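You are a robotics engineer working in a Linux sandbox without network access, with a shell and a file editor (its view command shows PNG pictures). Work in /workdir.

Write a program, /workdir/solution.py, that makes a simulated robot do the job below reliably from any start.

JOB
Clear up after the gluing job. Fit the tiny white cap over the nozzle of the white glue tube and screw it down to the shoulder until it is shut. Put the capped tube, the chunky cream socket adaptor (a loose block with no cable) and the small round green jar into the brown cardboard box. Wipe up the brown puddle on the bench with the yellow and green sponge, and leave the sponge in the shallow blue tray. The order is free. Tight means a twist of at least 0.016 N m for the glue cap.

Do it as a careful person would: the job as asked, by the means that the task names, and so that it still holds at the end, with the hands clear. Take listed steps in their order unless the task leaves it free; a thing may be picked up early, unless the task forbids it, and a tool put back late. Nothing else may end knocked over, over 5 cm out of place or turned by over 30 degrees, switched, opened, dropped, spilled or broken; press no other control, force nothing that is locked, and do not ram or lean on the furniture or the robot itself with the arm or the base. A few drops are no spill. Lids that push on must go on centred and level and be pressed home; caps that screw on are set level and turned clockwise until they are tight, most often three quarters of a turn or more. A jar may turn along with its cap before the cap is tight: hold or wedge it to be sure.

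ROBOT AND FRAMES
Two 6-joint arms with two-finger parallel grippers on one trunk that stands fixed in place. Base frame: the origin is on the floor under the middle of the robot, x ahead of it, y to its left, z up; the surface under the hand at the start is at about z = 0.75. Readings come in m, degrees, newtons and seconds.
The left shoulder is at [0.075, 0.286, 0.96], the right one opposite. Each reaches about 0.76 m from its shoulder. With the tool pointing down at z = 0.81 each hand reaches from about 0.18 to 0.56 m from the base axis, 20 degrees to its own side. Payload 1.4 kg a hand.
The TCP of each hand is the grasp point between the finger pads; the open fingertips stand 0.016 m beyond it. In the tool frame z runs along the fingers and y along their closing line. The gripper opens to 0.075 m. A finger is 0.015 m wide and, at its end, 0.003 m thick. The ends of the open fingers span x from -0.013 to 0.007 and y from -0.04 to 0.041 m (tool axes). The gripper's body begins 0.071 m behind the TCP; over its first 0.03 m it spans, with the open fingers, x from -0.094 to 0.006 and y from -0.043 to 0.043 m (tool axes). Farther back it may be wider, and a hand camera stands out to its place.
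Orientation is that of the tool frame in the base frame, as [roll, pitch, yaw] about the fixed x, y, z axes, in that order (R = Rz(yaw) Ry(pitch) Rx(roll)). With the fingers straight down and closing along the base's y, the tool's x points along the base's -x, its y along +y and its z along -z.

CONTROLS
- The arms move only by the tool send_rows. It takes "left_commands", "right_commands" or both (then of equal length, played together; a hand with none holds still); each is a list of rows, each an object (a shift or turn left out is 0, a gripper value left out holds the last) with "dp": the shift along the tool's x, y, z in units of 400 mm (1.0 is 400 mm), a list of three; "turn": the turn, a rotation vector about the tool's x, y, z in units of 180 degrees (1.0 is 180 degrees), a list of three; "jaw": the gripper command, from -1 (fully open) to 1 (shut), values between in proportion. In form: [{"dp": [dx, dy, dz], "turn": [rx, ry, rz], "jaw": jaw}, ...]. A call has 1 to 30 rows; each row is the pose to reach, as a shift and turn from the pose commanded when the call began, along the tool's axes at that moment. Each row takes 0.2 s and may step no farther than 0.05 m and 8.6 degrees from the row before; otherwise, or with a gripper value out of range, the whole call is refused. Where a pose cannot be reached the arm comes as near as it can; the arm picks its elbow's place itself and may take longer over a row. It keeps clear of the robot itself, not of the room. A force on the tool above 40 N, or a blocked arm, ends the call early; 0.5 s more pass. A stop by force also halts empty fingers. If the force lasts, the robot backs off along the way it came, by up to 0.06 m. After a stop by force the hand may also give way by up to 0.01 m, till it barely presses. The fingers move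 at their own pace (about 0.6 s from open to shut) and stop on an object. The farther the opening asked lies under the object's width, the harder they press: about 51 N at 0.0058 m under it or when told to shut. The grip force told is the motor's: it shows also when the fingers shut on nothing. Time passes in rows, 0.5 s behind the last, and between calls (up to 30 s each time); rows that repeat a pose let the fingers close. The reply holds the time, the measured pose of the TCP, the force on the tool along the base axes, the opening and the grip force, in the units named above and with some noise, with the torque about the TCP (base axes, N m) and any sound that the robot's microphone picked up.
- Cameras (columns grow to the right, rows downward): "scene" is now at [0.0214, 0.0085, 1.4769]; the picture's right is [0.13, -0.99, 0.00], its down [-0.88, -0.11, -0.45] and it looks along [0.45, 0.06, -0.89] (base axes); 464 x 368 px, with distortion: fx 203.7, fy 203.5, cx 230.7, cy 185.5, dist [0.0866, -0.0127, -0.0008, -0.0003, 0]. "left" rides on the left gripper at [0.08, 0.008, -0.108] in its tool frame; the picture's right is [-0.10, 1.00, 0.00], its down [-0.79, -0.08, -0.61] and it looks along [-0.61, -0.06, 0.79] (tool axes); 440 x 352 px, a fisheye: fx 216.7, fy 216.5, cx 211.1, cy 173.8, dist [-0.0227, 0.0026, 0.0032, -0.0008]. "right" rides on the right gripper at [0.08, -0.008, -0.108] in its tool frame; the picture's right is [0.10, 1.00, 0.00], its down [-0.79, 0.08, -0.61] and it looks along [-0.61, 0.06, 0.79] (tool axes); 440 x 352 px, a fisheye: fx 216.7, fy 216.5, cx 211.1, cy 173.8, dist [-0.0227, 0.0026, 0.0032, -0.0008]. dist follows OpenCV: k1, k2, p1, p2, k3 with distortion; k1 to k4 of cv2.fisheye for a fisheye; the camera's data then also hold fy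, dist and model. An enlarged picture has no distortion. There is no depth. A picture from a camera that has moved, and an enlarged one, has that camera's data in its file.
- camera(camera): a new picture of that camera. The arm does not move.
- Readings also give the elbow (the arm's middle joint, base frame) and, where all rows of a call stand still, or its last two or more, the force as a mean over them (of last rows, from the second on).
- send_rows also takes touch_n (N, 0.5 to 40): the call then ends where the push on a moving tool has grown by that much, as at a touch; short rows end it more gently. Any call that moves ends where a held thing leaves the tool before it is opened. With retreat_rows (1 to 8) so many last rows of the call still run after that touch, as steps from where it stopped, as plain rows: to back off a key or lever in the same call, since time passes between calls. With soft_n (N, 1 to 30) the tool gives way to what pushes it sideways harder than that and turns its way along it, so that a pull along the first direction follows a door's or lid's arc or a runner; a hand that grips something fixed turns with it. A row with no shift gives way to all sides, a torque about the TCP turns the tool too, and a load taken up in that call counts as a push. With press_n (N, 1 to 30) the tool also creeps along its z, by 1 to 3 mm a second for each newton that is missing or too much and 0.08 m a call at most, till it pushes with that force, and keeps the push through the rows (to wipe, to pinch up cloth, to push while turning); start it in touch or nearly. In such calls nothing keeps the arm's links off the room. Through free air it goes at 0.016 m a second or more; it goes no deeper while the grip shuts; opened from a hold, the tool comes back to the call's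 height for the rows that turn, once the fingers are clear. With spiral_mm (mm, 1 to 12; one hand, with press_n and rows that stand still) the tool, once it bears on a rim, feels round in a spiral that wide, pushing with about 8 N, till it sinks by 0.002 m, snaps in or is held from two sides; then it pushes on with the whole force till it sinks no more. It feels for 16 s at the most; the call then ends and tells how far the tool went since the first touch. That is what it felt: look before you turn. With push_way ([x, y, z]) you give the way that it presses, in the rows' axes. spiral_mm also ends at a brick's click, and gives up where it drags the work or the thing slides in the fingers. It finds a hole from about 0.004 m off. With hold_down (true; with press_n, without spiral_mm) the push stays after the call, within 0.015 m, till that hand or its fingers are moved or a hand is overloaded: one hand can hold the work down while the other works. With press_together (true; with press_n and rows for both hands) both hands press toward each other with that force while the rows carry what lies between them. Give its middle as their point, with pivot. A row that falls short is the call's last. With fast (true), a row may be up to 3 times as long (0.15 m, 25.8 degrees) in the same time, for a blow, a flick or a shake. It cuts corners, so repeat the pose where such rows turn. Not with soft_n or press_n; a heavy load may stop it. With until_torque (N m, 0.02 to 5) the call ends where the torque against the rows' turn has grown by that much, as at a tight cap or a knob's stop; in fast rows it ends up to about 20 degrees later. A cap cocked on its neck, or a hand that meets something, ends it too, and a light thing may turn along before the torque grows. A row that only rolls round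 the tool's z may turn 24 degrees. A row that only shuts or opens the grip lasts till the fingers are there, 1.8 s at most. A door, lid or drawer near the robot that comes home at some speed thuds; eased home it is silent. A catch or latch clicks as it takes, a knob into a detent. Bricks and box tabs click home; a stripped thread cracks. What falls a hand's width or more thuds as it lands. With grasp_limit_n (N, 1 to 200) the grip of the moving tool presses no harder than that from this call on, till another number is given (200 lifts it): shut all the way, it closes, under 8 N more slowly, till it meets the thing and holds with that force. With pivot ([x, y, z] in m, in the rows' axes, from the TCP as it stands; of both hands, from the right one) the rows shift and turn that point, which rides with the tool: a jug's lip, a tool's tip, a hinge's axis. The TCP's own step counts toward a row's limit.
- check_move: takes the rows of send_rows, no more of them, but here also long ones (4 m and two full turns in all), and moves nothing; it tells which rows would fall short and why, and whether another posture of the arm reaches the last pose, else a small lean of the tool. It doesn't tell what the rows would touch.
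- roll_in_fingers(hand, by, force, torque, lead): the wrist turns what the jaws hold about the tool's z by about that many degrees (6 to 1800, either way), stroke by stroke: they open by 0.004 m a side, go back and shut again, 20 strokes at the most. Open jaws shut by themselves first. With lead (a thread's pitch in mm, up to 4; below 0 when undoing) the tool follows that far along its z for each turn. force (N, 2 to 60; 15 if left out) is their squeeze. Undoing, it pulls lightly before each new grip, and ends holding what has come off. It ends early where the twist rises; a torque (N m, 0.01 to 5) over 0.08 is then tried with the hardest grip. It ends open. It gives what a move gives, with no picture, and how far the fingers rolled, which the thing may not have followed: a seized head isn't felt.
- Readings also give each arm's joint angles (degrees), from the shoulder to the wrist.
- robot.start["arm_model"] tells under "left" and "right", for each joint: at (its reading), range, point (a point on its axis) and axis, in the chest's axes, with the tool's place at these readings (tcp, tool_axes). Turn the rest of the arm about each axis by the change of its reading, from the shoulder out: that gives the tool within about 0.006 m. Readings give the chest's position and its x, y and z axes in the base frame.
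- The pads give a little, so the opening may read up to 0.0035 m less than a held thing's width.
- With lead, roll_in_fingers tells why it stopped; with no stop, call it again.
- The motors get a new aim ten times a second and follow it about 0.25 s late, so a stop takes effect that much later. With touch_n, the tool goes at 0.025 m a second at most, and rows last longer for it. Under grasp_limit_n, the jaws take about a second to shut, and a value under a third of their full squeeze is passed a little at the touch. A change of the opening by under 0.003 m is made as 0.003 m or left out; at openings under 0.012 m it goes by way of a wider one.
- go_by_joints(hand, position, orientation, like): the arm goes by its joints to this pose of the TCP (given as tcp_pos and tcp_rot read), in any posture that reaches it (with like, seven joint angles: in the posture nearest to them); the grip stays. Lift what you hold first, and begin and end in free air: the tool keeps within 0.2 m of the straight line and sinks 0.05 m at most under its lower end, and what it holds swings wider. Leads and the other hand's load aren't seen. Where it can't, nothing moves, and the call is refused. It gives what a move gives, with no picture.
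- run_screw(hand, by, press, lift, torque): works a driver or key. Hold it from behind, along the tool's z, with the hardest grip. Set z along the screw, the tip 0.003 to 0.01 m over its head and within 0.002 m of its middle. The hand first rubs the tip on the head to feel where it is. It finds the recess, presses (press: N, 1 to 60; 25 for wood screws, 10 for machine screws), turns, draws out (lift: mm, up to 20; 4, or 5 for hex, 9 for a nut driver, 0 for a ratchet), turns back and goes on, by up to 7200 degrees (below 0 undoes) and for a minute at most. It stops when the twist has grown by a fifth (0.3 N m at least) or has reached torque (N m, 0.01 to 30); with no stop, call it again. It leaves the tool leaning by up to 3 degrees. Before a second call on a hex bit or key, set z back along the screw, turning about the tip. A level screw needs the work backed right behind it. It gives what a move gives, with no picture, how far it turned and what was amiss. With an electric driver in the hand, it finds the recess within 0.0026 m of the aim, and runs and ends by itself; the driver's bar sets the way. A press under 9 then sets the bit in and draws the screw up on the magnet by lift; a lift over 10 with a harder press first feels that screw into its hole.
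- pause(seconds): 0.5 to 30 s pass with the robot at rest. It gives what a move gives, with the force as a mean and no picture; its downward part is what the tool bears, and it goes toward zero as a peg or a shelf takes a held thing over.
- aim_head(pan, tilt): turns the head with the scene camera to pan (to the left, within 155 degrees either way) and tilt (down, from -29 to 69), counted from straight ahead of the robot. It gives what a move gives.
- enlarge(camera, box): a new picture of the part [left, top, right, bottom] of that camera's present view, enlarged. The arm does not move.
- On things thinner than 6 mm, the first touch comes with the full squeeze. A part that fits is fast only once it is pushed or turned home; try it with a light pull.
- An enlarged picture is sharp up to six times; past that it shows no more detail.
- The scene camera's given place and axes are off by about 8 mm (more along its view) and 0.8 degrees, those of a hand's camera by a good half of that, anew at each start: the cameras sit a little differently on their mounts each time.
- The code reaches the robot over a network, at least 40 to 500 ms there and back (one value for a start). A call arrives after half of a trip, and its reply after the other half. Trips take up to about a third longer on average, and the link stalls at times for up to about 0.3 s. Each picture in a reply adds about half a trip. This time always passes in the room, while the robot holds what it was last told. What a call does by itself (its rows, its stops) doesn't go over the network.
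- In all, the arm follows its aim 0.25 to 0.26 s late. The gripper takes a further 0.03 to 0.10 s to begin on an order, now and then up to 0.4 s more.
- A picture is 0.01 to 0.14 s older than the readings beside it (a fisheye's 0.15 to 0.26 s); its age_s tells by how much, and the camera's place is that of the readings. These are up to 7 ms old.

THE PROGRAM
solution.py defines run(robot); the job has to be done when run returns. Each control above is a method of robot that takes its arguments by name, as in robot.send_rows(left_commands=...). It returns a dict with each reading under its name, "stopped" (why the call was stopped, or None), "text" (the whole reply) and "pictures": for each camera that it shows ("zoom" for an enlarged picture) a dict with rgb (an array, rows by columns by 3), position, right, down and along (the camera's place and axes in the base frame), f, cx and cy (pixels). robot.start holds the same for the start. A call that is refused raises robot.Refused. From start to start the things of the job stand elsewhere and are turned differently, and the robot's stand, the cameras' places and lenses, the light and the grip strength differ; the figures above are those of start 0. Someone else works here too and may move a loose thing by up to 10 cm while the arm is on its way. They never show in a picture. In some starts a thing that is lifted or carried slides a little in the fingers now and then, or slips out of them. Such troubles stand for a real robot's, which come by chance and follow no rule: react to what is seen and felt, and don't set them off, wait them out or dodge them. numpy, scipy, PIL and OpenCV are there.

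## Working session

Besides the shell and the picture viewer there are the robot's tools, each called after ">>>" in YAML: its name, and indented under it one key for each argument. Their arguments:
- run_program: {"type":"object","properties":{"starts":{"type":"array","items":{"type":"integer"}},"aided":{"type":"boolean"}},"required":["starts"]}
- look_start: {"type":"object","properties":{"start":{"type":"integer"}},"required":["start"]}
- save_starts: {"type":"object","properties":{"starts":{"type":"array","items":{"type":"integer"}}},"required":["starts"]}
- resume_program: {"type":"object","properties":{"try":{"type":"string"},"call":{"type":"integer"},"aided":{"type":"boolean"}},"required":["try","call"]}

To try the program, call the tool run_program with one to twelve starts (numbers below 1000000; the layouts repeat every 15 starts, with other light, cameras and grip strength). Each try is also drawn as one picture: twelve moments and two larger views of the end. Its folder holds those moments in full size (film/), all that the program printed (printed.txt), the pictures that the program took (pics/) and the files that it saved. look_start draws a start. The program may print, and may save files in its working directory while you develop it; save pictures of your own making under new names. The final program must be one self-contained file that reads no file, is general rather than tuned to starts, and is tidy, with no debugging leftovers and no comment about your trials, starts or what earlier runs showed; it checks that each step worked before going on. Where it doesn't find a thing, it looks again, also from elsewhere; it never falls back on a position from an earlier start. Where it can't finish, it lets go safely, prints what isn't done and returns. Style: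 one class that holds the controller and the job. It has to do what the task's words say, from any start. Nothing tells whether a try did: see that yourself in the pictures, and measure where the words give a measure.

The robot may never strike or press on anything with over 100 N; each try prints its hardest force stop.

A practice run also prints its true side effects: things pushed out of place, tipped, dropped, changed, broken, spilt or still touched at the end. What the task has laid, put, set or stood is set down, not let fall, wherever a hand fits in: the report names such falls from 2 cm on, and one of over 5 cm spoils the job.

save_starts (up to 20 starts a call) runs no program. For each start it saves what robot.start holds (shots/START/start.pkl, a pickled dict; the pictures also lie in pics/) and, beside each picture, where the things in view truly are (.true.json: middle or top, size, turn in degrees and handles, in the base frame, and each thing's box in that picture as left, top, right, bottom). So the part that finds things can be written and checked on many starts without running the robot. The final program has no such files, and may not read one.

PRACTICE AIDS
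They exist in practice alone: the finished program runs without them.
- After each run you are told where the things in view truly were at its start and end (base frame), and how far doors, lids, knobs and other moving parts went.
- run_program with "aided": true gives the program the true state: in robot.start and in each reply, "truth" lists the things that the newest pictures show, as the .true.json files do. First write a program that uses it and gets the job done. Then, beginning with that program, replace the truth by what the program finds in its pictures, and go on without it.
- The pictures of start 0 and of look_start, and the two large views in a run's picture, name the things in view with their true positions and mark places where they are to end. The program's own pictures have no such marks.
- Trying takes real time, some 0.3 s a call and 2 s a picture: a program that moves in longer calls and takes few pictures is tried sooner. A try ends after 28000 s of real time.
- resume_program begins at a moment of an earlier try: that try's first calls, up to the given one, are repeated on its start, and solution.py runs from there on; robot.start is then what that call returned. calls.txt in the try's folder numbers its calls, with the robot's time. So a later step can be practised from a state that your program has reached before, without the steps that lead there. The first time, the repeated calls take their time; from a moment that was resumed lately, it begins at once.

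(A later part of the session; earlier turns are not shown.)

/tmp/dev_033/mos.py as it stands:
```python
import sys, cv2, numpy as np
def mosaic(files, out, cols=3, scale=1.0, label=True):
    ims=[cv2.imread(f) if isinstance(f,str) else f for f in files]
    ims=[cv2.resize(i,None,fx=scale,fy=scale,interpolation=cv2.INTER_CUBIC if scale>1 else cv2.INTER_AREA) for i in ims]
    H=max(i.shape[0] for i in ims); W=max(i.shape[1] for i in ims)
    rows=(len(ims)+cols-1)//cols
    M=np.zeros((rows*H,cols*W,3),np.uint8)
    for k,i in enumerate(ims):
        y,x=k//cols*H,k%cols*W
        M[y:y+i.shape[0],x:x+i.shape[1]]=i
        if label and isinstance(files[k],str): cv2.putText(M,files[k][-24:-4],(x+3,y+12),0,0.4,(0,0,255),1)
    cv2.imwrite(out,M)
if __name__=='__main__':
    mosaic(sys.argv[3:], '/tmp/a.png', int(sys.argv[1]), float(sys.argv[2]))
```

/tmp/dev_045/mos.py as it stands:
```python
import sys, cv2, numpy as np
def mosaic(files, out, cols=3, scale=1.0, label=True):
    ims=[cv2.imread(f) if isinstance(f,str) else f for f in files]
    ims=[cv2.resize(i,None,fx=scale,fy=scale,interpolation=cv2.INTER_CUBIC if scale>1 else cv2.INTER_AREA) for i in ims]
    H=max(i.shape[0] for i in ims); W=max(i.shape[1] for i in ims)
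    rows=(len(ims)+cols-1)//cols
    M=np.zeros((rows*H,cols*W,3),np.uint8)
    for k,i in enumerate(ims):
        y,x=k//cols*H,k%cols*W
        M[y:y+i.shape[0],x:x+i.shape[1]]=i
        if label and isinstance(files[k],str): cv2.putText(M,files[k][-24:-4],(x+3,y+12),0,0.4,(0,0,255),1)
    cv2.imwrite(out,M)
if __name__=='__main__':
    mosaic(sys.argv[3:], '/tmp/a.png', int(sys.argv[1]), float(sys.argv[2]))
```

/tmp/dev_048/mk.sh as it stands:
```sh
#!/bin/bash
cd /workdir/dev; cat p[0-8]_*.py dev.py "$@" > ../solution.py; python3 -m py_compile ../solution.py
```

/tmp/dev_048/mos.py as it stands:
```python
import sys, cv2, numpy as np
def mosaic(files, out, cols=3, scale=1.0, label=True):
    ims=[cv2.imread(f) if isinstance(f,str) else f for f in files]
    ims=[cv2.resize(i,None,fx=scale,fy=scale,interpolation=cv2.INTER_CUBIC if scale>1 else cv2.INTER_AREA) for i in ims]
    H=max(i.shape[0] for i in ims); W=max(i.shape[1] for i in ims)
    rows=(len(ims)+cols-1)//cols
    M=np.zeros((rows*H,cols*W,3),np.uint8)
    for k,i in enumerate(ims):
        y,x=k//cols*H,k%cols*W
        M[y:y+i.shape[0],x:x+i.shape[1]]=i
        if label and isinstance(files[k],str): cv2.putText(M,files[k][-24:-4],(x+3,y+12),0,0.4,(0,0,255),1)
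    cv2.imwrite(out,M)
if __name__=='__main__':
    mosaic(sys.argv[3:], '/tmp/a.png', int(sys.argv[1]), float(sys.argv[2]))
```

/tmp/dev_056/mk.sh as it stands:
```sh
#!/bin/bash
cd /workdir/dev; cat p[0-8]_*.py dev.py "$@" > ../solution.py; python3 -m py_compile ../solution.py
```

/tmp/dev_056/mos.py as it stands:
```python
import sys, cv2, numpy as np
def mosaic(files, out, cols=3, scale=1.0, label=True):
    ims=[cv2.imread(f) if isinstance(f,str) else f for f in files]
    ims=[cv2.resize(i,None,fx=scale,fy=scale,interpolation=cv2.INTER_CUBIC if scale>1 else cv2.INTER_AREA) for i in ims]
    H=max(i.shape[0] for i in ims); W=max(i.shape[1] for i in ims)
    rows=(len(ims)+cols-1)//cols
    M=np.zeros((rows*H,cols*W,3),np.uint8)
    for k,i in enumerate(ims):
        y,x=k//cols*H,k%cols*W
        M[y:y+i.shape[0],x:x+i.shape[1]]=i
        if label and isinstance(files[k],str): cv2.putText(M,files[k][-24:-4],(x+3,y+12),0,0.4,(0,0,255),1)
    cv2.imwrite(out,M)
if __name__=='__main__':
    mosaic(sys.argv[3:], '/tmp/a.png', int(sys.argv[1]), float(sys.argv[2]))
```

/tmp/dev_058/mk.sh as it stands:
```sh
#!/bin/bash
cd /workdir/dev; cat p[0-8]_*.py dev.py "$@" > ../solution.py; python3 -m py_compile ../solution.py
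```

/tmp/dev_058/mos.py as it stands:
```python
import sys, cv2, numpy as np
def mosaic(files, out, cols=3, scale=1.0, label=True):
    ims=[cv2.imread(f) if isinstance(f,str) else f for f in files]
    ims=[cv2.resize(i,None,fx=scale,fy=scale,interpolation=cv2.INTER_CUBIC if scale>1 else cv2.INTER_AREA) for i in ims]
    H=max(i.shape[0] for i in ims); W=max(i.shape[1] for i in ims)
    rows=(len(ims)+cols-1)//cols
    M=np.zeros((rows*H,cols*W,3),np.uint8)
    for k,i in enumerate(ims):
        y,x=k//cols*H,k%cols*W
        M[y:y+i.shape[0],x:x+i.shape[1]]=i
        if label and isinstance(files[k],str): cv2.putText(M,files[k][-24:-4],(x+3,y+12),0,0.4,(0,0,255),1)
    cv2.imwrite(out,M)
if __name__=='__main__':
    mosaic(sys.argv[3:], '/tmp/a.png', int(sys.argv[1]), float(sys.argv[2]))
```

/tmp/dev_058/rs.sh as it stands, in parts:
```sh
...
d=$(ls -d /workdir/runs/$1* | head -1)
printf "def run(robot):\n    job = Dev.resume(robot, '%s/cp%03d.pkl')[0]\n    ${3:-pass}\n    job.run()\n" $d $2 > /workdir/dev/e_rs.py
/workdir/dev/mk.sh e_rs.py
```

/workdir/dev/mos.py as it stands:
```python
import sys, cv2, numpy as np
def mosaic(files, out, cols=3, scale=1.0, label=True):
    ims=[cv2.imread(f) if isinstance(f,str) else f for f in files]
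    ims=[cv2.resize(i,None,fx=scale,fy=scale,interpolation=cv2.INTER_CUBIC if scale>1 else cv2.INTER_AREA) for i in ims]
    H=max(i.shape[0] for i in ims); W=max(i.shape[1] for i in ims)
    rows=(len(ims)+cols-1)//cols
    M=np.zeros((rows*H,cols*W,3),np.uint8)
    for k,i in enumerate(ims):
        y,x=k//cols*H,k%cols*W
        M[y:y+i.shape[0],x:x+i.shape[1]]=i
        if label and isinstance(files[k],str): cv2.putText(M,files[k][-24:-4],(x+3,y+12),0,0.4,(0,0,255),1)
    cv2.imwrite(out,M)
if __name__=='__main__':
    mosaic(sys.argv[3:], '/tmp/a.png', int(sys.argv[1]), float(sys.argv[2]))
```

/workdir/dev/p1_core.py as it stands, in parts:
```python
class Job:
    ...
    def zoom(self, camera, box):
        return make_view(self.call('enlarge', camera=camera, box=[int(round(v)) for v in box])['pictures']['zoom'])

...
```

View /tmp/a.png

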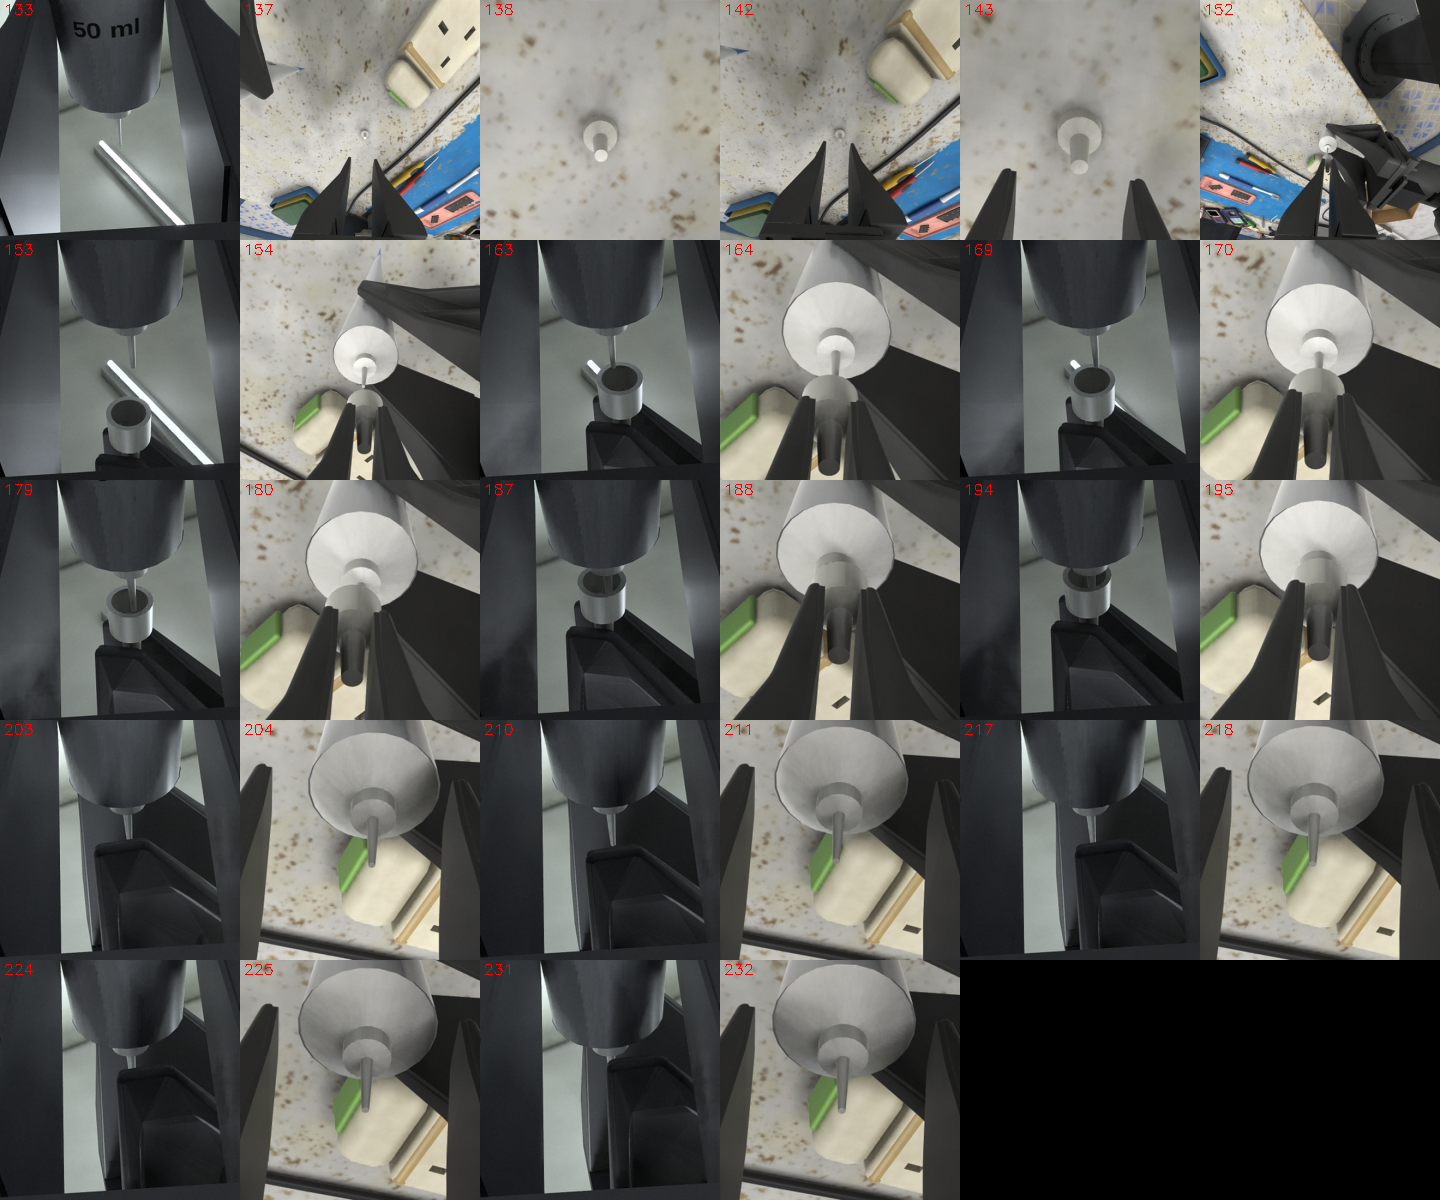

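```bash
cd /workdir/runs/059_start86/pics; python3 - <<'EOF'
import sys; sys.path.insert(0,'/workdir/dev')
from mos import mosaic
import cv2, numpy as np
n=[179,187,194,180,188,195]
ims=[]
for k in n:
    i=cv2.imread('%03d_zoom.png'%k); print(i.shape); i=cv2.resize(i,(480,480),interpolation=cv2.INTER_CUBIC)
    i=np.uint8(255*(i/255.)**0.6)
    cv2.putText(i,str(k),(3,14),0,0.5,(0,0,255),1); ims.append(i)
mosaic(ims,'/tmp/a.png',3,1.0)
EOF
cat /workdir/dev/dev.py /workdir/dev/e13.py /workdir/dev/rs.sh
```

```text
(440, 440, 3)
(440, 440, 3)
(440, 440, 3)
(440, 440, 3)
(440, 440, 3)
(440, 440, 3)

import pickle, time
np.set_printoptions(suppress=True, precision=4, linewidth=200)
def mm(v): return np.round(np.asarray(v) * 1000, 1)
TNAMES = {'fallen cap': 'glue cap', 'tube': 'screen glue tube', 'cap': 'glue cap', 'adaptor': 'cream socket adaptor', 'jar': 'flux jar', 'sponge': 'sponge', 'tray': 'parts tray', 'box': 'box for repaired phones'}
LOG = open('log.txt', 'w', buffering=1)
def log(*a): print(*a, file=LOG)
MAX_SETBACKS = 6
class Dev(Job):
    count = 0
    def __init__(self, robot):
        self.truth = {}
        self.note(robot.start)
        super().__init__(robot)
    def note(self, reply):
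        for t in reply.get('truth') or []:
            if 'centre' in t: self.truth[t['name']] = t
    def call(self, control, **a):
        self.count += 1 + bool(self.stirred and a.get('camera') in HANDS)
        r = super().call(control, **a)
        self.note(r)
        if control not in ('enlarge', 'camera', 'aim_head'):
            for h in [h for h in HANDS if h + '_commands' in a or a.get('hand') == h]:
                p, R = self.reading(h)
                log('#%d %.0fs %s %s' % (self.count, r['clock'], control[:4], h[0]), len(a.get(h + '_commands', ())), 'at', mm(self.pose(h)[0]), 'F', r[h + '_ft_force'], *(('L', mm(self.pose('left')[0]), r['left_ft_force']) if h == 'right' and 'upright' in self.things else ()), 'w', r[h + '_width'], r[h + '_gripper_force'], r['stopped'] or '', {k: v for k, v in a.items() if 'commands' not in k and control == 'send_rows'} or '')
            extra = [l for l in r['text'].split('\n') if not l.startswith(('left_', 'right_', 'left joints', 'right joints', 'chest', 'head', 'clock'))]
            if extra: log('    TEXT', extra)
        return r
    def register(self, hand, view):
        before = self.offset[hand]
        ok = super().register(hand, view)
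        log('  reg', hand, ok, mm(self.offset[hand][0]), 'change', mm(self.offset[hand][0] - before[0]), np.degrees(rotvec(before[1].T @ self.offset[hand][1])).round(1))
        self.keep(hand[0], view=SimpleNamespace(**{k: v for k, v in vars(view).items() if k != 'likeness'}), hand=hand)
        return ok
    def fit_fingers(self, hand, view):
        r = super().fit_fingers(hand, view); log('  fingers', hand, mm(r[0]), round(r[1], 2)); return r
    def gauge(self, hand):
        z = self.head.pos[2]; super().gauge(hand); log('GAUGE', '%.1f%%' % (100 * (self.head.pos[2] - z) / (z - BENCH)))
    def survey(self):
        self.checkpoint(); t0 = time.time(); super().survey()
        log('SURVEY #%d %.0fs' % (self.count, time.time() - t0), ' '.join('%s %d,%d%s %.0f q%.2f' % (n[:3], *mm(t.pos[:2]), '^' * bool(t.pos[2] > 0.77), t.yaw, getattr(t, 'match', 0)) for n, t in self.things.items()), 'wet', len(self.puddle), 'packed', list(self.packed))
        self.keep('survey', plan=self.plan.rgb, head=self.head)
    def sight(self, hand, name):
        old = self.things[name]; t = super().sight(hand, name)
        log('  sight', name, mm(t.pos - old.pos), '%.1f q%.2f' % (t.yaw - old.yaw, t.match)); return t
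    def sight_container(self, hand, name):
        old = self.things[name]; t = super().sight_container(hand, name)
        log('  sight', name, mm(t.pos - old.pos), '%.1f q%.2f' % (t.yaw - old.yaw, t.match)); return t
    def pick(self, hand, hold):
        log('PICK', hand, hold.name, 'cost %.1f' % hold.cost, 'z', hold.rot[:, 2].round(2), 'x', hold.rot[:, 0].round(2), mm(hold.pos)); super().pick(hand, hold); self.tr(hold.name)
    def put(self, hand, place):
        name = self.load[hand].name
        log('PUT', hand, name, mm(place.pos), '%.0f cost %.1f' % (place.yaw, place.cost)); super().put(hand, place)
    def fit_held(self, view, shape, base, axis, across, depth, tilt, gaps, least):
        spread = (frame(base - view.pos, view.rot[:, 0]) * (*np.broadcast_to(across, 2), depth)).T
        b, a, q = fit_round(view, shape, base, axis, spread, tilt, gaps)
        names = {k: v for k, v in globals().items() if k.startswith(('SHOULDER', 'NOZZLE', 'CAP_', 'TUBE_B'))}
        tag = next((k for k, v in names.items() if v is shape), 'BODY')
        LOG.write(' |%s q%.2f %.1f %.0fd' % (tag[:8], q, 1000 * np.linalg.norm(b - base), np.degrees(np.linalg.norm(a - axis))) + '\n' * (not self.link_ok()))
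        im = vars(view).setdefault('drawn', view.rgb.copy()); num = vars(view).setdefault('num', '%03d%s' % (self.count, tag[:3]))
        p, o, sg = round_body(view, b[None], a[None], shape)
        for u, g in zip(project(view, p[0]), sg): cv2.circle(im, tuple(np.int32(np.round(u))), 1, {1: (255, 0, 0), -1: (0, 0, 255), 0: (0, 200, 0)}[g], -1)
        cv2.imwrite('m%s.png' % num, im[..., ::-1])
        pickle.dump(dict(view=SimpleNamespace(**{k: v for k, v in vars(view).items() if k != 'drawn'}), args=(shape, base, axis, across, depth, tilt, gaps), out=(b, a, q)), open('f%03d_%s.pkl' % (self.count, tag), 'wb'))
        if q < least: raise RuntimeError('the tube or its cap is not seen where it should be')
        return b, a
    def sight_nozzle(self, stage):
        neck, axis, cap_axis = super().sight_nozzle(stage); gap = self.from_tool('right', *self.cap)[0] - neck
        log('  STAGE', stage, 'h %.1f' % (gap @ axis * 1000), 'lat', mm(gap - axis * (gap @ axis)), 'tilt', np.degrees(np.cross(cap_axis, axis)).round(1), 'cap', mm(self.cap[0]), 'nozzle', mm(self.nozzle[0]), self.nozzle[1].round(2), 'link', mm(self.link[0]), self.short('cap', 'tube'), 'lag', np.degrees(self.lag['right']).round(2))
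        return neck, axis, cap_axis
    def roll(self, degrees, twist):
        before = self.pose('right')[1]
        r = super().roll(degrees, twist)
        log('  STROKE', r, '%.0f' % np.degrees(rotvec(before.T @ self.pose('right')[1])[2]), 'w', mm(self.width('right')), self.state['right_gripper_force'], twist, 'link', mm(self.link[0]), 'nozzle', mm(self.nozzle[0]), self.short('cap', 'tube'))
        return r
    def screw_cap(self):
        self.checkpoint(); super().screw_cap()
    def sees_cap_on(self, view):
        r = super().sees_cap_on(view); log('SEEK on nozzle', r); self.keep('on', view=view); return r
    def seek(self, name):
        known = self.knows(name); super().seek(name)
        if not known: log('SEEK', name, self.knows(name))
    def let_go(self):
        import traceback; log('SETBACK #%d' % self.count, [l.split()[-1] for l in traceback.format_exc().split('\n') if l.startswith('  File')][1:], traceback.format_exc().strip().split('\n')[-1][14:90]); self.setbacks = getattr(self, 'setbacks', 0) + 1
        if self.setbacks > MAX_SETBACKS: raise SystemExit(0)
        super().let_go()
    def keep(self, tag, **data):
        pickle.dump(dict(data, truth=dict(self.truth), pose={h: self.pose(h) for h in HANDS}, things=dict(self.things), load=dict(self.load), mount=dict(self.mount), state={k: v for k, v in self.state.items() if k not in ('pictures', 'text')}), open('k%03d_%s.pkl' % (self.count, tag), 'wb'))
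    def short(self, *names):
        return ' '.join('%s %d,%d,%d y%.0f t%s' % (n, *mm(t['centre']), t.get('yaw') or 0, t.get('tilt')) for n in names for t in [self.truth.get(TNAMES[n])] if t)
    def link_ok(self): return False
    def tr(self, *names):
        for n in names:
            t = self.truth.get(TNAMES[n])
            if t: log('  truth', n, t['centre'], 'yaw', t.get('yaw'), 'tilt', t.get('tilt'), t.get('foot_top_z'))
    def checkpoint(self, **extra):
        if self.head is None: return
        vars(self.plan).pop('likeness', None)
        d = {k: v for k, v in self.__dict__.items() if k not in ('robot', 'sift')}
        pickle.dump((d, extra), open('cp%03d.pkl' % self.count, 'wb')); log('checkpoint', self.count)
    @classmethod
    def resume(cls, robot, path):
        self = cls.__new__(cls); d, extra = pickle.load(open(path, 'rb'))
        self.__dict__.update(d); self.robot = robot; self.sift = cv2.SIFT_create(contrastThreshold=0.01)
        return self, SimpleNamespace(**extra)
def run(robot):
    Dev(robot).run()
#!/bin/bash
# rs.sh RUN CALL : build a solution that resumes at that checkpoint
d=$(ls -d /workdir/runs/$1* | head -1)
printf "def run(robot):\n    job = Dev.resume(robot, '%s/cp%03d.pkl')[0]\n    ${3:-pass}\n    job.run()\n" $d $2 > /workdir/dev/e_rs.py
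/workdir/dev/mk.sh e_rs.py
```

View /tmp/a.png

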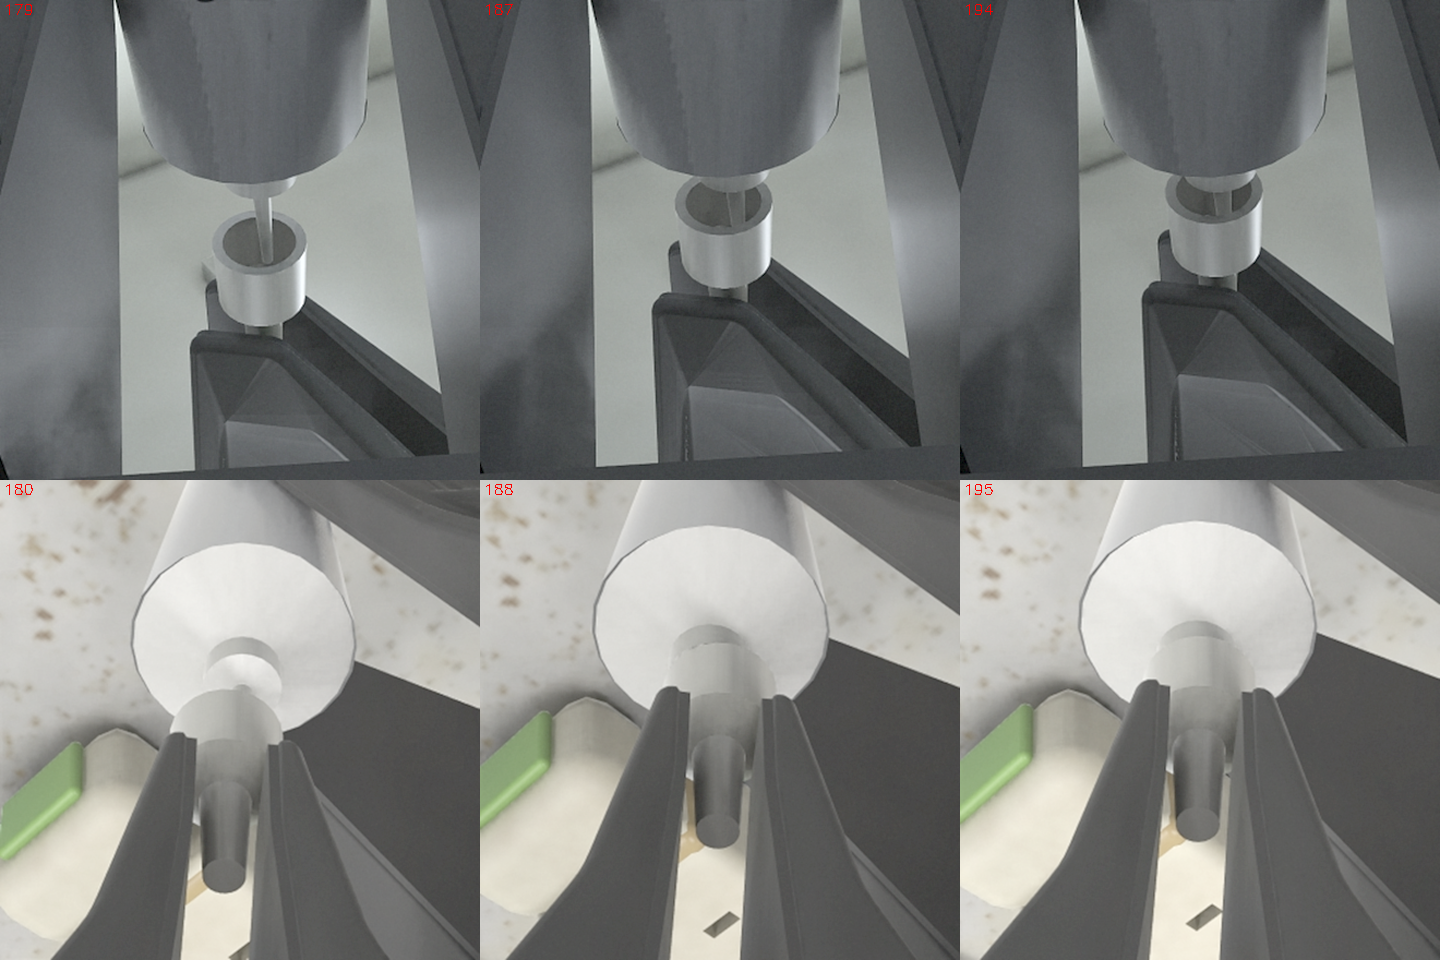

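```bash
cd /workdir/dev && cp ../solution.py /tmp/final_059.py && rm -rf /tmp/dev_059 && cp -r /workdir/dev /tmp/dev_059 && ./mk.sh e13.py && echo ok
```

```text
ok
```

>>> run_program:
  starts: [86]
  aided: true

```text
start 86: the program ran to its end; ended at 481 s after 285 calls; force stops 0; side effects: none; picture: runs/060_start86/film.png
truly, at the start (base frame, m): screen glue tube middle [0.45, -0.059, 0.796], turned 89.0 degrees; box for repaired phones middle [0.386, 0.237, 0.78], turned -121.0 degrees; cream socket adaptor middle [0.45, -0.064, 0.769], turned 90.0 degrees; flux jar middle [0.47, 0.07, 0.762], turned 90.0 degrees; sponge middle [0.289, -0.311, 0.766]; parts tray top [0.429, -0.399, 0.751], turned 58.0 degrees; green flux lid middle [0.47, 0.07, 0.771], turned 90.0 degrees; hot air station plug middle [0.56, 0.2, 0.783], turned 90.0 degrees; hot air station flex middle [0.563, -0.032, 0.757]; grey phone battery middle [0.595, 0.05, 0.753], turned 172.0 degrees; parts tray middle [0.429, -0.399, 0.759], turned 60.0 degrees; charging hub plug middle [0.56, 0.297, 0.783], turned 90.0 degrees; yellow screwdriver middle [0.563, -0.178, 0.756], turned 87.0 degrees; hot air heat knob middle [0.519, -0.402, 0.808], turned to -0.0 degrees (shut -120.0, open 120.0)
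truly, at the end (base frame, m): screen glue tube middle [0.353, 0.208, 0.761], turned 148.0 degrees; box for repaired phones middle [0.388, 0.241, 0.78], turned -121.0 degrees; cream socket adaptor middle [0.383, 0.279, 0.772], turned -121.0 degrees; flux jar middle [0.443, 0.259, 0.765], turned 26.0 degrees; sponge middle [0.43, -0.398, 0.768]; parts tray top [0.429, -0.399, 0.751], turned 58.0 degrees; parts tray middle [0.429, -0.399, 0.759], turned 60.0 degrees; hot air heat knob middle [0.519, -0.402, 0.808], turned to -0.0 degrees (shut -120.0, open 120.0); green flux lid middle [0.443, 0.259, 0.774], turned 26.0 degrees; soldering station plug middle [0.56, 0.491, 0.783], turned 90.0 degrees; black phone charger middle [0.56, 0.394, 0.792], turned 90.0 degrees; hot air station middle [0.595, -0.416, 0.817], turned -90.0 degrees; glue cap middle [0.405, 0.175, 0.769], turned -125.0 degrees; charging hub plug middle [0.56, 0.297, 0.783], turned 90.0 degrees
truly, parts that move: hot air heat knob turns from -120 (shut) to 120 (open) degrees: -0 at the start, -0 to -0 on the way, -0 at the end; hot air switch turns from 12 (shut) to -12 (open) degrees: 12 at the start, 12 to 12 on the way, 12 at the end; soldering station switch turns from 12 (shut) to -12 (open) degrees: 12 at the start, 12 to 12 on the way, 12 at the end; iron heat knob turns from -120 (shut) to 120 (open) degrees: 0 at the start, 0 to 0 on the way, 0 at the end
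```

```bash
cd /workdir && cat > solution.py <<'EOF'
import numpy as np, json
def show(r, tag):
    print(tag, {k: r[k] for k in r if k.startswith(('left_', 'right_')) and 'joint' not in k and 'elbow' not in k}, r.get('stopped'))
    for t in r.get('truth') or []:
        if 'glue' in t.get('name', ''): print('   ', {k: v for k, v in t.items() if k not in ('box',)})
def run(robot):
    show(robot.start, 'start')
    print([l for l in robot.start.get('text', '').split('\n') if not l.startswith(('left', 'right', 'chest', 'head'))])
    robot.pause(seconds=0.5)
    show(robot.enlarge(camera='left', box=[175, 190, 265, 280]), 'left')
    robot.camera(camera='left'); robot.camera(camera='right')
    robot.enlarge(camera='right', box=[170, 120, 270, 220])
EOF
cat runs/059_start86/pics/194_zoom.json; echo; cat runs/059_start86/pics/195_zoom.json; sed -n 166,180p runs/059_start86/calls.txt; grep -n "STAGE\|STROKE" runs/060_start86/log.txt | cut -c1-330
```

```text
{"position": [0.2961, -0.0385, 0.7979], "right": [0.8769, 0.4692, 0.1046], "down": [-0.266, 0.2919, 0.9187], "along": [0.4005, -0.8334, 0.3807], "f": 1189.8, "cx": 208.6, "cy": -56.0, "age_s": 0.204}
{"position": [0.285, -0.2339, 1.0267], "right": [-0.6638, 0.7417, 0.0966], "down": [0.6058, 0.4574, 0.651], "along": [0.4386, 0.4906, -0.753], "f": 1247.4, "cx": 226.2, "cy": 315.2, "age_s": 0.219}166 280.0 s send_rows
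167 280.9 s send_rows
168 282.0 s pause
169 282.1 s enlarge
170 282.5 s enlarge
171 283.5 s send_rows
172 284.4 s send_rows
173 289.6 s send_rows
174 291.0 s send_rows
175 293.7 s send_rows
176 294.8 s pause
177 294.9 s enlarge
178 295.4 s enlarge
179 296.4 s send_rows
180 299.4 s send_rows
130:  STAGE 0 h 29.0 lat [-0.  -1.7 -0.2] tilt [ 2.3 -2.9 -0.4] cap [ 3.1 -0.3 27.4] nozzle [-26.9  -0.3   1.2] [-0.99  0.   -0.14] link [0.8 3.5 1.5] cap 349,-166,932 y-175 t6 tube 344,-155,841 y120 t6 lag [0.2  0.72 0.32 0.28 0.32 0.3 ]
137:  STAGE 1 h 19.9 lat [-0.2  0.5  0.1] tilt [-0.7  0.   0. ] cap [ 3.  -0.2 27.3] nozzle [-26.9  -0.3   1.3] [-0.99  0.   -0.14] link [0.3 2.4 2.7] cap 348,-164,926 y-175 t7 tube 344,-155,841 y120 t6 lag [0.2  0.72 0.32 0.28 0.32 0.3 ]
143:  STAGE 2 h 16.9 lat [ 0.7 -0.3 -0. ] tilt [-1.7 -0.3  0. ] cap [ 3.  -0.3 27.3] nozzle [-27.   -0.3   1.2] [-0.99  0.   -0.14] link [-0.1  2.5  3. ] cap 349,-164,924 y-175 t7 tube 344,-156,842 y120 t6 lag [0.2  0.72 0.32 0.28 0.32 0.3 ]
154:  STAGE 3 h 7.5 lat [ 1.5 -0.3 -0.1] tilt [-0.4  0.2  0. ] cap [ 3.  -0.3 27.3] nozzle [-27.   -0.3   1.2] [-0.99  0.   -0.14] link [-1.   3.3  2.8] cap 349,-163,915 y-175 t6 tube 344,-156,842 y120 t6 lag [0.2  0.72 0.32 0.28 0.16 0.3 ]
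160:  STAGE 4 h 2.8 lat [0.2 0.9 0.1] tilt [-0.8  0.1  0. ] cap [ 3.  -0.3 27.3] nozzle [-27.   -0.3   1.2] [-0.99  0.01 -0.14] link [-0.   3.1  3.1] cap 348,-162,910 y-175 t6 tube 344,-156,842 y120 t6 lag [0.2  0.72 0.32 0.25 0.14 0.3 ]
164:  STAGE 5 h 1.2 lat [-0.4  0.5  0.1] tilt [-0.9  0.3  0.1] cap [ 3.  -0.3 27.3] nozzle [-27.1  -0.3   1.2] [-0.99  0.01 -0.14] link [0.6 2.5 3. ] cap 347,-163,909 y-175 t6 tube 344,-156,842 y120 t6 lag [0.2  0.72 0.32 0.25 0.14 0.3 ]
168:  STROKE False 90 w 6.4 37.0 0.07 link [0.6 2.5 3. ] nozzle [-27.1  -0.3   1.2] cap 345,-166,906 y95 t7 tube 342,-158,843 y120 t7
178:  STROKE False 70 w 9.8 26.7 0.07 link [-0.9  4.5  2.8] nozzle [-27.   -0.4   1.3] cap 345,-165,906 y25 t5 tube 342,-159,844 y120 t5
186:  STROKE False 70 w 10.0 25.2 0.07 link [-1.7  5.5  2.7] nozzle [-27.1  -0.3   1.2] cap 344,-165,906 y-44 t5 tube 342,-159,844 y120 t4
194:  STROKE False 70 w 10.0 19.4 0.07 link [-1.9  5.5  2.6] nozzle [-27.3  -0.3   1. ] cap 342,-165,905 y-114 t4 tube 340,-160,843 y119 t4
203:  STROKE True 64 w 10.0 24.4 0.035 link [-2.8  5.1  2. ] nozzle [-27.4  -0.2   1. ] cap 340,-168,905 y-178 t5 tube 338,-162,843 y118 t5
212:  STROKE True 4 w 10.0 23.6 0.035 link [-2.1  4.9  2.3] nozzle [-27.3  -0.3   1.1] cap 340,-167,904 y-175 t4 tube 338,-162,843 y118 t4
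221:  STROKE True 6 w 10.0 24.1 0.035 link [-1.3  4.9  2.8] nozzle [-27.5  -0.3   1. ] cap 339,-167,904 y-174 t5 tube 338,-162,843 y118 t5
```

>>> resume_program:
  try: "059_start86"
  call: 172
  aided: true

```text
start 86: the program ran to its end; ended at 286 s after 5 calls; force stops 0; side effects: glue is still touched; glue/cap is still touched; picture: runs/061_start86/film.png
truly, at the start (base frame, m): screen glue tube middle [0.45, -0.059, 0.796], turned 89.0 degrees; box for repaired phones middle [0.386, 0.237, 0.78], turned -121.0 degrees; cream socket adaptor middle [0.45, -0.064, 0.769], turned 90.0 degrees; flux jar middle [0.47, 0.07, 0.762], turned 90.0 degrees; sponge middle [0.289, -0.311, 0.766]; parts tray top [0.429, -0.399, 0.751], turned 58.0 degrees; green flux lid middle [0.47, 0.07, 0.771], turned 90.0 degrees; hot air station plug middle [0.56, 0.2, 0.783], turned 90.0 degrees; hot air station flex middle [0.563, -0.032, 0.757]; grey phone battery middle [0.595, 0.05, 0.753], turned 172.0 degrees; parts tray middle [0.429, -0.399, 0.759], turned 60.0 degrees; charging hub plug middle [0.56, 0.297, 0.783], turned 90.0 degrees; yellow screwdriver middle [0.563, -0.178, 0.756], turned 87.0 degrees; hot air heat knob middle [0.519, -0.402, 0.808], turned to -0.0 degrees (shut -120.0, open 120.0)
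truly, at the end (base frame, m): screen glue tube middle [0.344, -0.157, 0.842], turned 122.0 degrees; box for repaired phones middle [0.386, 0.237, 0.78], turned -121.0 degrees; cream socket adaptor middle [0.451, -0.065, 0.769], turned 90.0 degrees; sponge middle [0.43, -0.398, 0.768]; parts tray top [0.429, -0.399, 0.751], turned 58.0 degrees; glue cap middle [0.346, -0.165, 0.906], turned -175.0 degrees; yellow screwdriver middle [0.563, -0.178, 0.756], turned 87.0 degrees; green flux lid middle [0.47, 0.07, 0.771], turned 90.0 degrees; hot air station flex middle [0.563, -0.032, 0.757]; red screwdriver middle [0.586, -0.188, 0.756], turned 98.0 degrees; parts tray middle [0.429, -0.399, 0.759], turned 60.0 degrees; hot air heat knob middle [0.519, -0.402, 0.808], turned to -0.0 degrees (shut -120.0, open 120.0); grey phone battery middle [0.595, 0.05, 0.753], turned 172.0 degrees; board brush middle [0.675, -0.17, 0.758], turned 94.0 degrees; hot air handpiece middle [0.634, -0.338, 0.795], turned -180.0 degrees; hot air cradle middle [0.643, -0.338, 0.78], turned 90.0 degrees
truly, parts that move: hot air heat knob turns from -120 (shut) to 120 (open) degrees: -0 at the start, -0 to -0 on the way, -0 at the end
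start {'left_tcp_pos': [0.35, -0.1527, 0.8476], 'left_tcp_rot': [177.3, 74.8, 116.9], 'left_ft_force': [-0.3, 1.0, 0.6], 'left_ft_torque': [0.03, 0.04, -0.01], 'left_width': 0.0302, 'left_gripper_force': 16.8, 'right_tcp_pos': [0.3424, -0.1681, 0.9206], 'right_tcp_rot': [174.7, 3.4, -143.9], 'right_ft_force': [2.6, 1.0, 2.1], 'right_ft_torque': [0.0, 0.11, 0.02], 'right_width': 0.0068, 'right_gripper_force': 36.7} None
    {'name': 'screen glue tube', 'centre': [0.344, -0.157, 0.842], 'size': [0.026, 0.039, 0.102], 'yaw': 122.0, 'tilt': 7, 'foot_top_z': [0.789, 0.895]}
['clock: 284.4']
left {} None
    {'name': 'screen glue tube', 'centre': [0.344, -0.157, 0.842], 'size': [0.026, 0.039, 0.102], 'yaw': 122.0, 'tilt': 7, 'foot_top_z': [0.789, 0.895]}
    {'name': 'glue cap', 'centre': [0.346, -0.165, 0.906], 'size': [0.012, 0.011, 0.019], 'yaw': -175.0, 'tilt': 8, 'foot_top_z': [0.896, 0.917]}
```

>>> resume_program:
  try: "059_start86"
  call: 173
  aided: true

```text
start 86: the program ran to its end; ended at 292 s after 5 calls; force stops 0; side effects: glue is still touched; glue/cap is still touched; picture: runs/062_start86/film.png
truly, at the start (base frame, m): screen glue tube middle [0.45, -0.059, 0.796], turned 89.0 degrees; box for repaired phones middle [0.386, 0.237, 0.78], turned -121.0 degrees; cream socket adaptor middle [0.45, -0.064, 0.769], turned 90.0 degrees; flux jar middle [0.47, 0.07, 0.762], turned 90.0 degrees; sponge middle [0.289, -0.311, 0.766]; parts tray top [0.429, -0.399, 0.751], turned 58.0 degrees; green flux lid middle [0.47, 0.07, 0.771], turned 90.0 degrees; hot air station plug middle [0.56, 0.2, 0.783], turned 90.0 degrees; hot air station flex middle [0.563, -0.032, 0.757]; grey phone battery middle [0.595, 0.05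, 0.753], turned 172.0 degrees; parts tray middle [0.429, -0.399, 0.759], turned 60.0 degrees; charging hub plug middle [0.56, 0.297, 0.783], turned 90.0 degrees; yellow screwdriver middle [0.563, -0.178, 0.756], turned 87.0 degrees; hot air heat knob middle [0.519, -0.402, 0.808], turned to -0.0 degrees (shut -120.0, open 120.0)
truly, at the end (base frame, m): screen glue tube middle [0.343, -0.157, 0.842], turned 121.0 degrees; box for repaired phones middle [0.386, 0.237, 0.78], turned -121.0 degrees; cream socket adaptor middle [0.451, -0.065, 0.769], turned 90.0 degrees; flux jar middle [0.47, 0.07, 0.762], turned 90.0 degrees; sponge middle [0.43, -0.398, 0.768]; parts tray top [0.429, -0.399, 0.751], turned 58.0 degrees; glue cap middle [0.34, -0.166, 0.906], turned 95.0 degrees; yellow screwdriver middle [0.563, -0.178, 0.756], turned 87.0 degrees; green flux lid middle [0.47, 0.07, 0.771], turned 90.0 degrees; hot air station flex middle [0.563, -0.032, 0.757]; red screwdriver middle [0.586, -0.188, 0.756], turned 98.0 degrees; parts tray middle [0.429, -0.399, 0.759], turned 60.0 degrees; hot air heat knob middle [0.519, -0.402, 0.808], turned to -0.0 degrees (shut -120.0, open 120.0); grey phone battery middle [0.595, 0.05, 0.753], turned 172.0 degrees; board brush middle [0.675, -0.17, 0.758], turned 94.0 degrees; hot air handpiece middle [0.634, -0.338, 0.795], turned -180.0 degrees
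truly, parts that move: hot air heat knob turns from -120 (shut) to 120 (open) degrees: -0 at the start, -0 to -0 on the way, -0 at the end
start {'left_tcp_pos': [0.3498, -0.1529, 0.8475], 'left_tcp_rot': [177.3, 74.8, 116.9], 'left_ft_force': [-0.4, 0.9, 0.5], 'left_ft_torque': [0.04, 0.04, -0.01], 'left_width': 0.0304, 'left_gripper_force': 16.9, 'right_tcp_pos': [0.3422, -0.1679, 0.92], 'right_tcp_rot': [176.0, -5.3, 126.6], 'right_ft_force': [-0.1, 0.4, 0.0], 'right_ft_torque': [0.01, 0.0, 0.09], 'right_width': 0.0068, 'right_gripper_force': 36.6} None
    {'name': 'screen glue tube', 'centre': [0.343, -0.157, 0.842], 'size': [0.026, 0.039, 0.102], 'yaw': 121.0, 'tilt': 7, 'foot_top_z': [0.789, 0.895]}
    {'name': 'glue cap', 'centre': [0.34, -0.166, 0.906], 'size': [0.012, 0.011, 0.019], 'yaw': 95.0, 'tilt': 6, 'foot_top_z': [0.896, 0.917]}
['clock: 289.6']
left {} None
    {'name': 'screen glue tube', 'centre': [0.343, -0.157, 0.842], 'size': [0.026, 0.039, 0.102], 'yaw': 121.0, 'tilt': 7, 'foot_top_z': [0.789, 0.895]}
    {'name': 'glue cap', 'centre': [0.34, -0.166, 0.906], 'size': [0.012, 0.011, 0.019], 'yaw': 95.0, 'tilt': 6, 'foot_top_z': [0.896, 0.917]}
```

>>> resume_program:
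  try: "059_start86"
  call: 174
  aided: true

```text
start 86: the program ran to its end; ended at 293 s after 5 calls; force stops 0; side effects: glue is still touched; picture: runs/063_start86/film.png
truly, at the start (base frame, m): screen glue tube middle [0.45, -0.059, 0.796], turned 89.0 degrees; box for repaired phones middle [0.386, 0.237, 0.78], turned -121.0 degrees; cream socket adaptor middle [0.45, -0.064, 0.769], turned 90.0 degrees; flux jar middle [0.47, 0.07, 0.762], turned 90.0 degrees; sponge middle [0.289, -0.311, 0.766]; parts tray top [0.429, -0.399, 0.751], turned 58.0 degrees; green flux lid middle [0.47, 0.07, 0.771], turned 90.0 degrees; hot air station plug middle [0.56, 0.2, 0.783], turned 90.0 degrees; hot air station flex middle [0.563, -0.032, 0.757]; grey phone battery middle [0.595, 0.05, 0.753], turned 172.0 degrees; parts tray middle [0.429, -0.399, 0.759], turned 60.0 degrees; charging hub plug middle [0.56, 0.297, 0.783], turned 90.0 degrees; yellow screwdriver middle [0.563, -0.178, 0.756], turned 87.0 degrees; hot air heat knob middle [0.519, -0.402, 0.808], turned to -0.0 degrees (shut -120.0, open 120.0)
truly, at the end (base frame, m): screen glue tube middle [0.343, -0.157, 0.842], turned 121.0 degrees; box for repaired phones middle [0.386, 0.237, 0.78], turned -121.0 degrees; cream socket adaptor middle [0.451, -0.065, 0.769], turned 90.0 degrees; flux jar middle [0.47, 0.07, 0.762], turned 90.0 degrees; sponge middle [0.43, -0.398, 0.768]; parts tray top [0.429, -0.399, 0.751], turned 58.0 degrees; glue cap middle [0.31, -0.317, 0.754], turned 174.0 degrees; yellow screwdriver middle [0.563, -0.178, 0.756], turned 87.0 degrees; green flux lid middle [0.47, 0.07, 0.771], turned 90.0 degrees; hot air station flex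 middle [0.563, -0.032, 0.757]; red screwdriver middle [0.586, -0.188, 0.756], turned 98.0 degrees; parts tray middle [0.429, -0.399, 0.759], turned 60.0 degrees; hot air heat knob middle [0.519, -0.402, 0.808], turned to -0.0 degrees (shut -120.0, open 120.0); grey phone battery middle [0.595, 0.05, 0.753], turned 172.0 degrees; board brush middle [0.675, -0.17, 0.758], turned 94.0 degrees; hot air handpiece middle [0.634, -0.338, 0.795], turned -180.0 degrees
truly, parts that move: hot air heat knob turns from -120 (shut) to 120 (open) degrees: -0 at the start, -0 to -0 on the way, -0 at the end
start {'left_tcp_pos': [0.3498, -0.1529, 0.8475], 'left_tcp_rot': [177.3, 74.8, 116.9], 'left_ft_force': [-0.4, 0.9, 0.5], 'left_mean force': [-0.46, 1.17, 0.94], 'left_ft_torque': [0.05, 0.03, -0.08], 'left_width': 0.0304, 'left_gripper_force': 16.9, 'right_tcp_pos': [0.3421, -0.1685, 0.9198], 'right_tcp_rot': [176.0, -5.3, 126.6], 'right_ft_force': [1.7, 1.7, 0.4], 'right_mean force': [2.23, 1.14, -0.15], 'right_ft_torque': [0.0, 0.0, 0.01], 'right_width': 0.0336, 'right_gripper_force': 0.0} None
    {'name': 'screen glue tube', 'centre': [0.343, -0.157, 0.842], 'size': [0.026, 0.039, 0.102], 'yaw': 121.0, 'tilt': 7, 'foot_top_z': [0.789, 0.895]}
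    {'name': 'glue cap', 'centre': [0.31, -0.317, 0.754], 'size': [0.012, 0.011, 0.019], 'yaw': 174.0, 'tilt': 101, 'foot_top_z': [0.744, 0.763]}
['clock: 291.0', 'heard: thud']
left {} None
    {'name': 'screen glue tube', 'centre': [0.343, -0.157, 0.842], 'size': [0.026, 0.039, 0.102], 'yaw': 121.0, 'tilt': 7, 'foot_top_z': [0.789, 0.895]}
    {'name': 'glue cap', 'centre': [0.31, -0.317, 0.754], 'size': [0.012, 0.011, 0.019], 'yaw': 174.0, 'tilt': 101, 'foot_top_z': [0.744, 0.763]}
```

```bash
cd /workdir/runs; ls 061_start86/pics 062_start86/pics 060_start86 | tr '\n' ' ' | cut -c1-3000; python3 - <<'EOF'
import sys, glob; sys.path.insert(0,'/workdir/dev')
from mos import mosaic
import cv2, numpy as np
ims=[]
for r in ('061','062'):
    for f in sorted(glob.glob('/workdir/runs/%s_start86/pics/*zoom.png'%r)):
        i=cv2.imread(f); i=cv2.resize(i,(480,480),interpolation=cv2.INTER_CUBIC); i=np.uint8(255*(i/255.)**0.6)
        cv2.putText(i,r+f[-13:],(3,14),0,0.5,(0,0,255),1); ims.append(i)
mosaic(ims,'/tmp/a.png',2,1.0)
EOF
```

```text
060_start86: calls.txt cp020.pkl cp061.pkl cp086.pkl cp165.pkl cp227.pkl cp253.pkl cp279.pkl f114_NOZZLE_BELOW.pkl f132_NOZZLE_BELOW.pkl f133_CAP_HELD.pkl f133_NOZZLE_ABOVE.pkl f133_SHOULDER.pkl f137_NOZZLE_BELOW.pkl f138_CAP_HELD.pkl f138_CAP_MOUTH.pkl f138_NOZZLE_ABOVE.pkl f141_NOZZLE_BELOW.pkl f142_CAP_HELD.pkl f142_CAP_MOUTH.pkl f142_NOZZLE_ABOVE.pkl f151_TUBE_BELOW.pkl f152_CAP_MOUTH.pkl f152_SHOULDER.pkl f157_TUBE_BELOW.pkl f158_SHOULDER.pkl f161_TUBE_BELOW.pkl f162_SHOULDER.pkl f169_TUBE_BELOW.pkl f170_SHOULDER.pkl f178_TUBE_BELOW.pkl f179_SHOULDER.pkl f186_TUBE_BELOW.pkl f187_SHOULDER.pkl f194_TUBE_BELOW.pkl f195_SHOULDER.pkl f202_TUBE_BELOW.pkl f203_SHOULDER.pkl f210_TUBE_BELOW.pkl f211_SHOULDER.pkl film film.png k009_survey.pkl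 k015_r.pkl k019_r.pkl k026_survey.pkl k032_r.pkl k036_r.pkl k039_r.pkl k046_r.pkl k055_r.pkl k067_survey.pkl k071_r.pkl k074_r.pkl k082_r.pkl k092_survey.pkl k099_l.pkl k103_l.pkl k106_l.pkl k118_r.pkl k122_r.pkl k131_r.pkl k223_l.pkl k233_survey.pkl k237_l.pkl k240_l.pkl k249_l.pkl k259_survey.pkl k263_l.pkl k266_l.pkl k275_l.pkl k285_survey.pkl log.txt m114NOZ.png m132NOZ.png m133SHO.png m137NOZ.png m138NOZ.png m141NOZ.png m142NOZ.png m151TUB.png m152SHO.png m157TUB.png m158SHO.png m161TUB.png m162SHO.png m169TUB.png m170SHO.png m178TUB.png m179SHO.png m186TUB.png m187SHO.png m194TUB.png m195SHO.png m202TUB.png m203SHO.png m210TUB.png m211SHO.png pics printed.txt solution.py  061_start86/pics: 200_zoom.json 200_zoom.png 201_left.json 201_left.png 202_right.json 202_right.png 203_zoom.json 203_zoom.png  062_start86/pics: 202_zoom.json 202_zoom.png 203_left.json 203_left.png 204_right.json 204_right.png 205_zoom.json 205_zoom.png 
```

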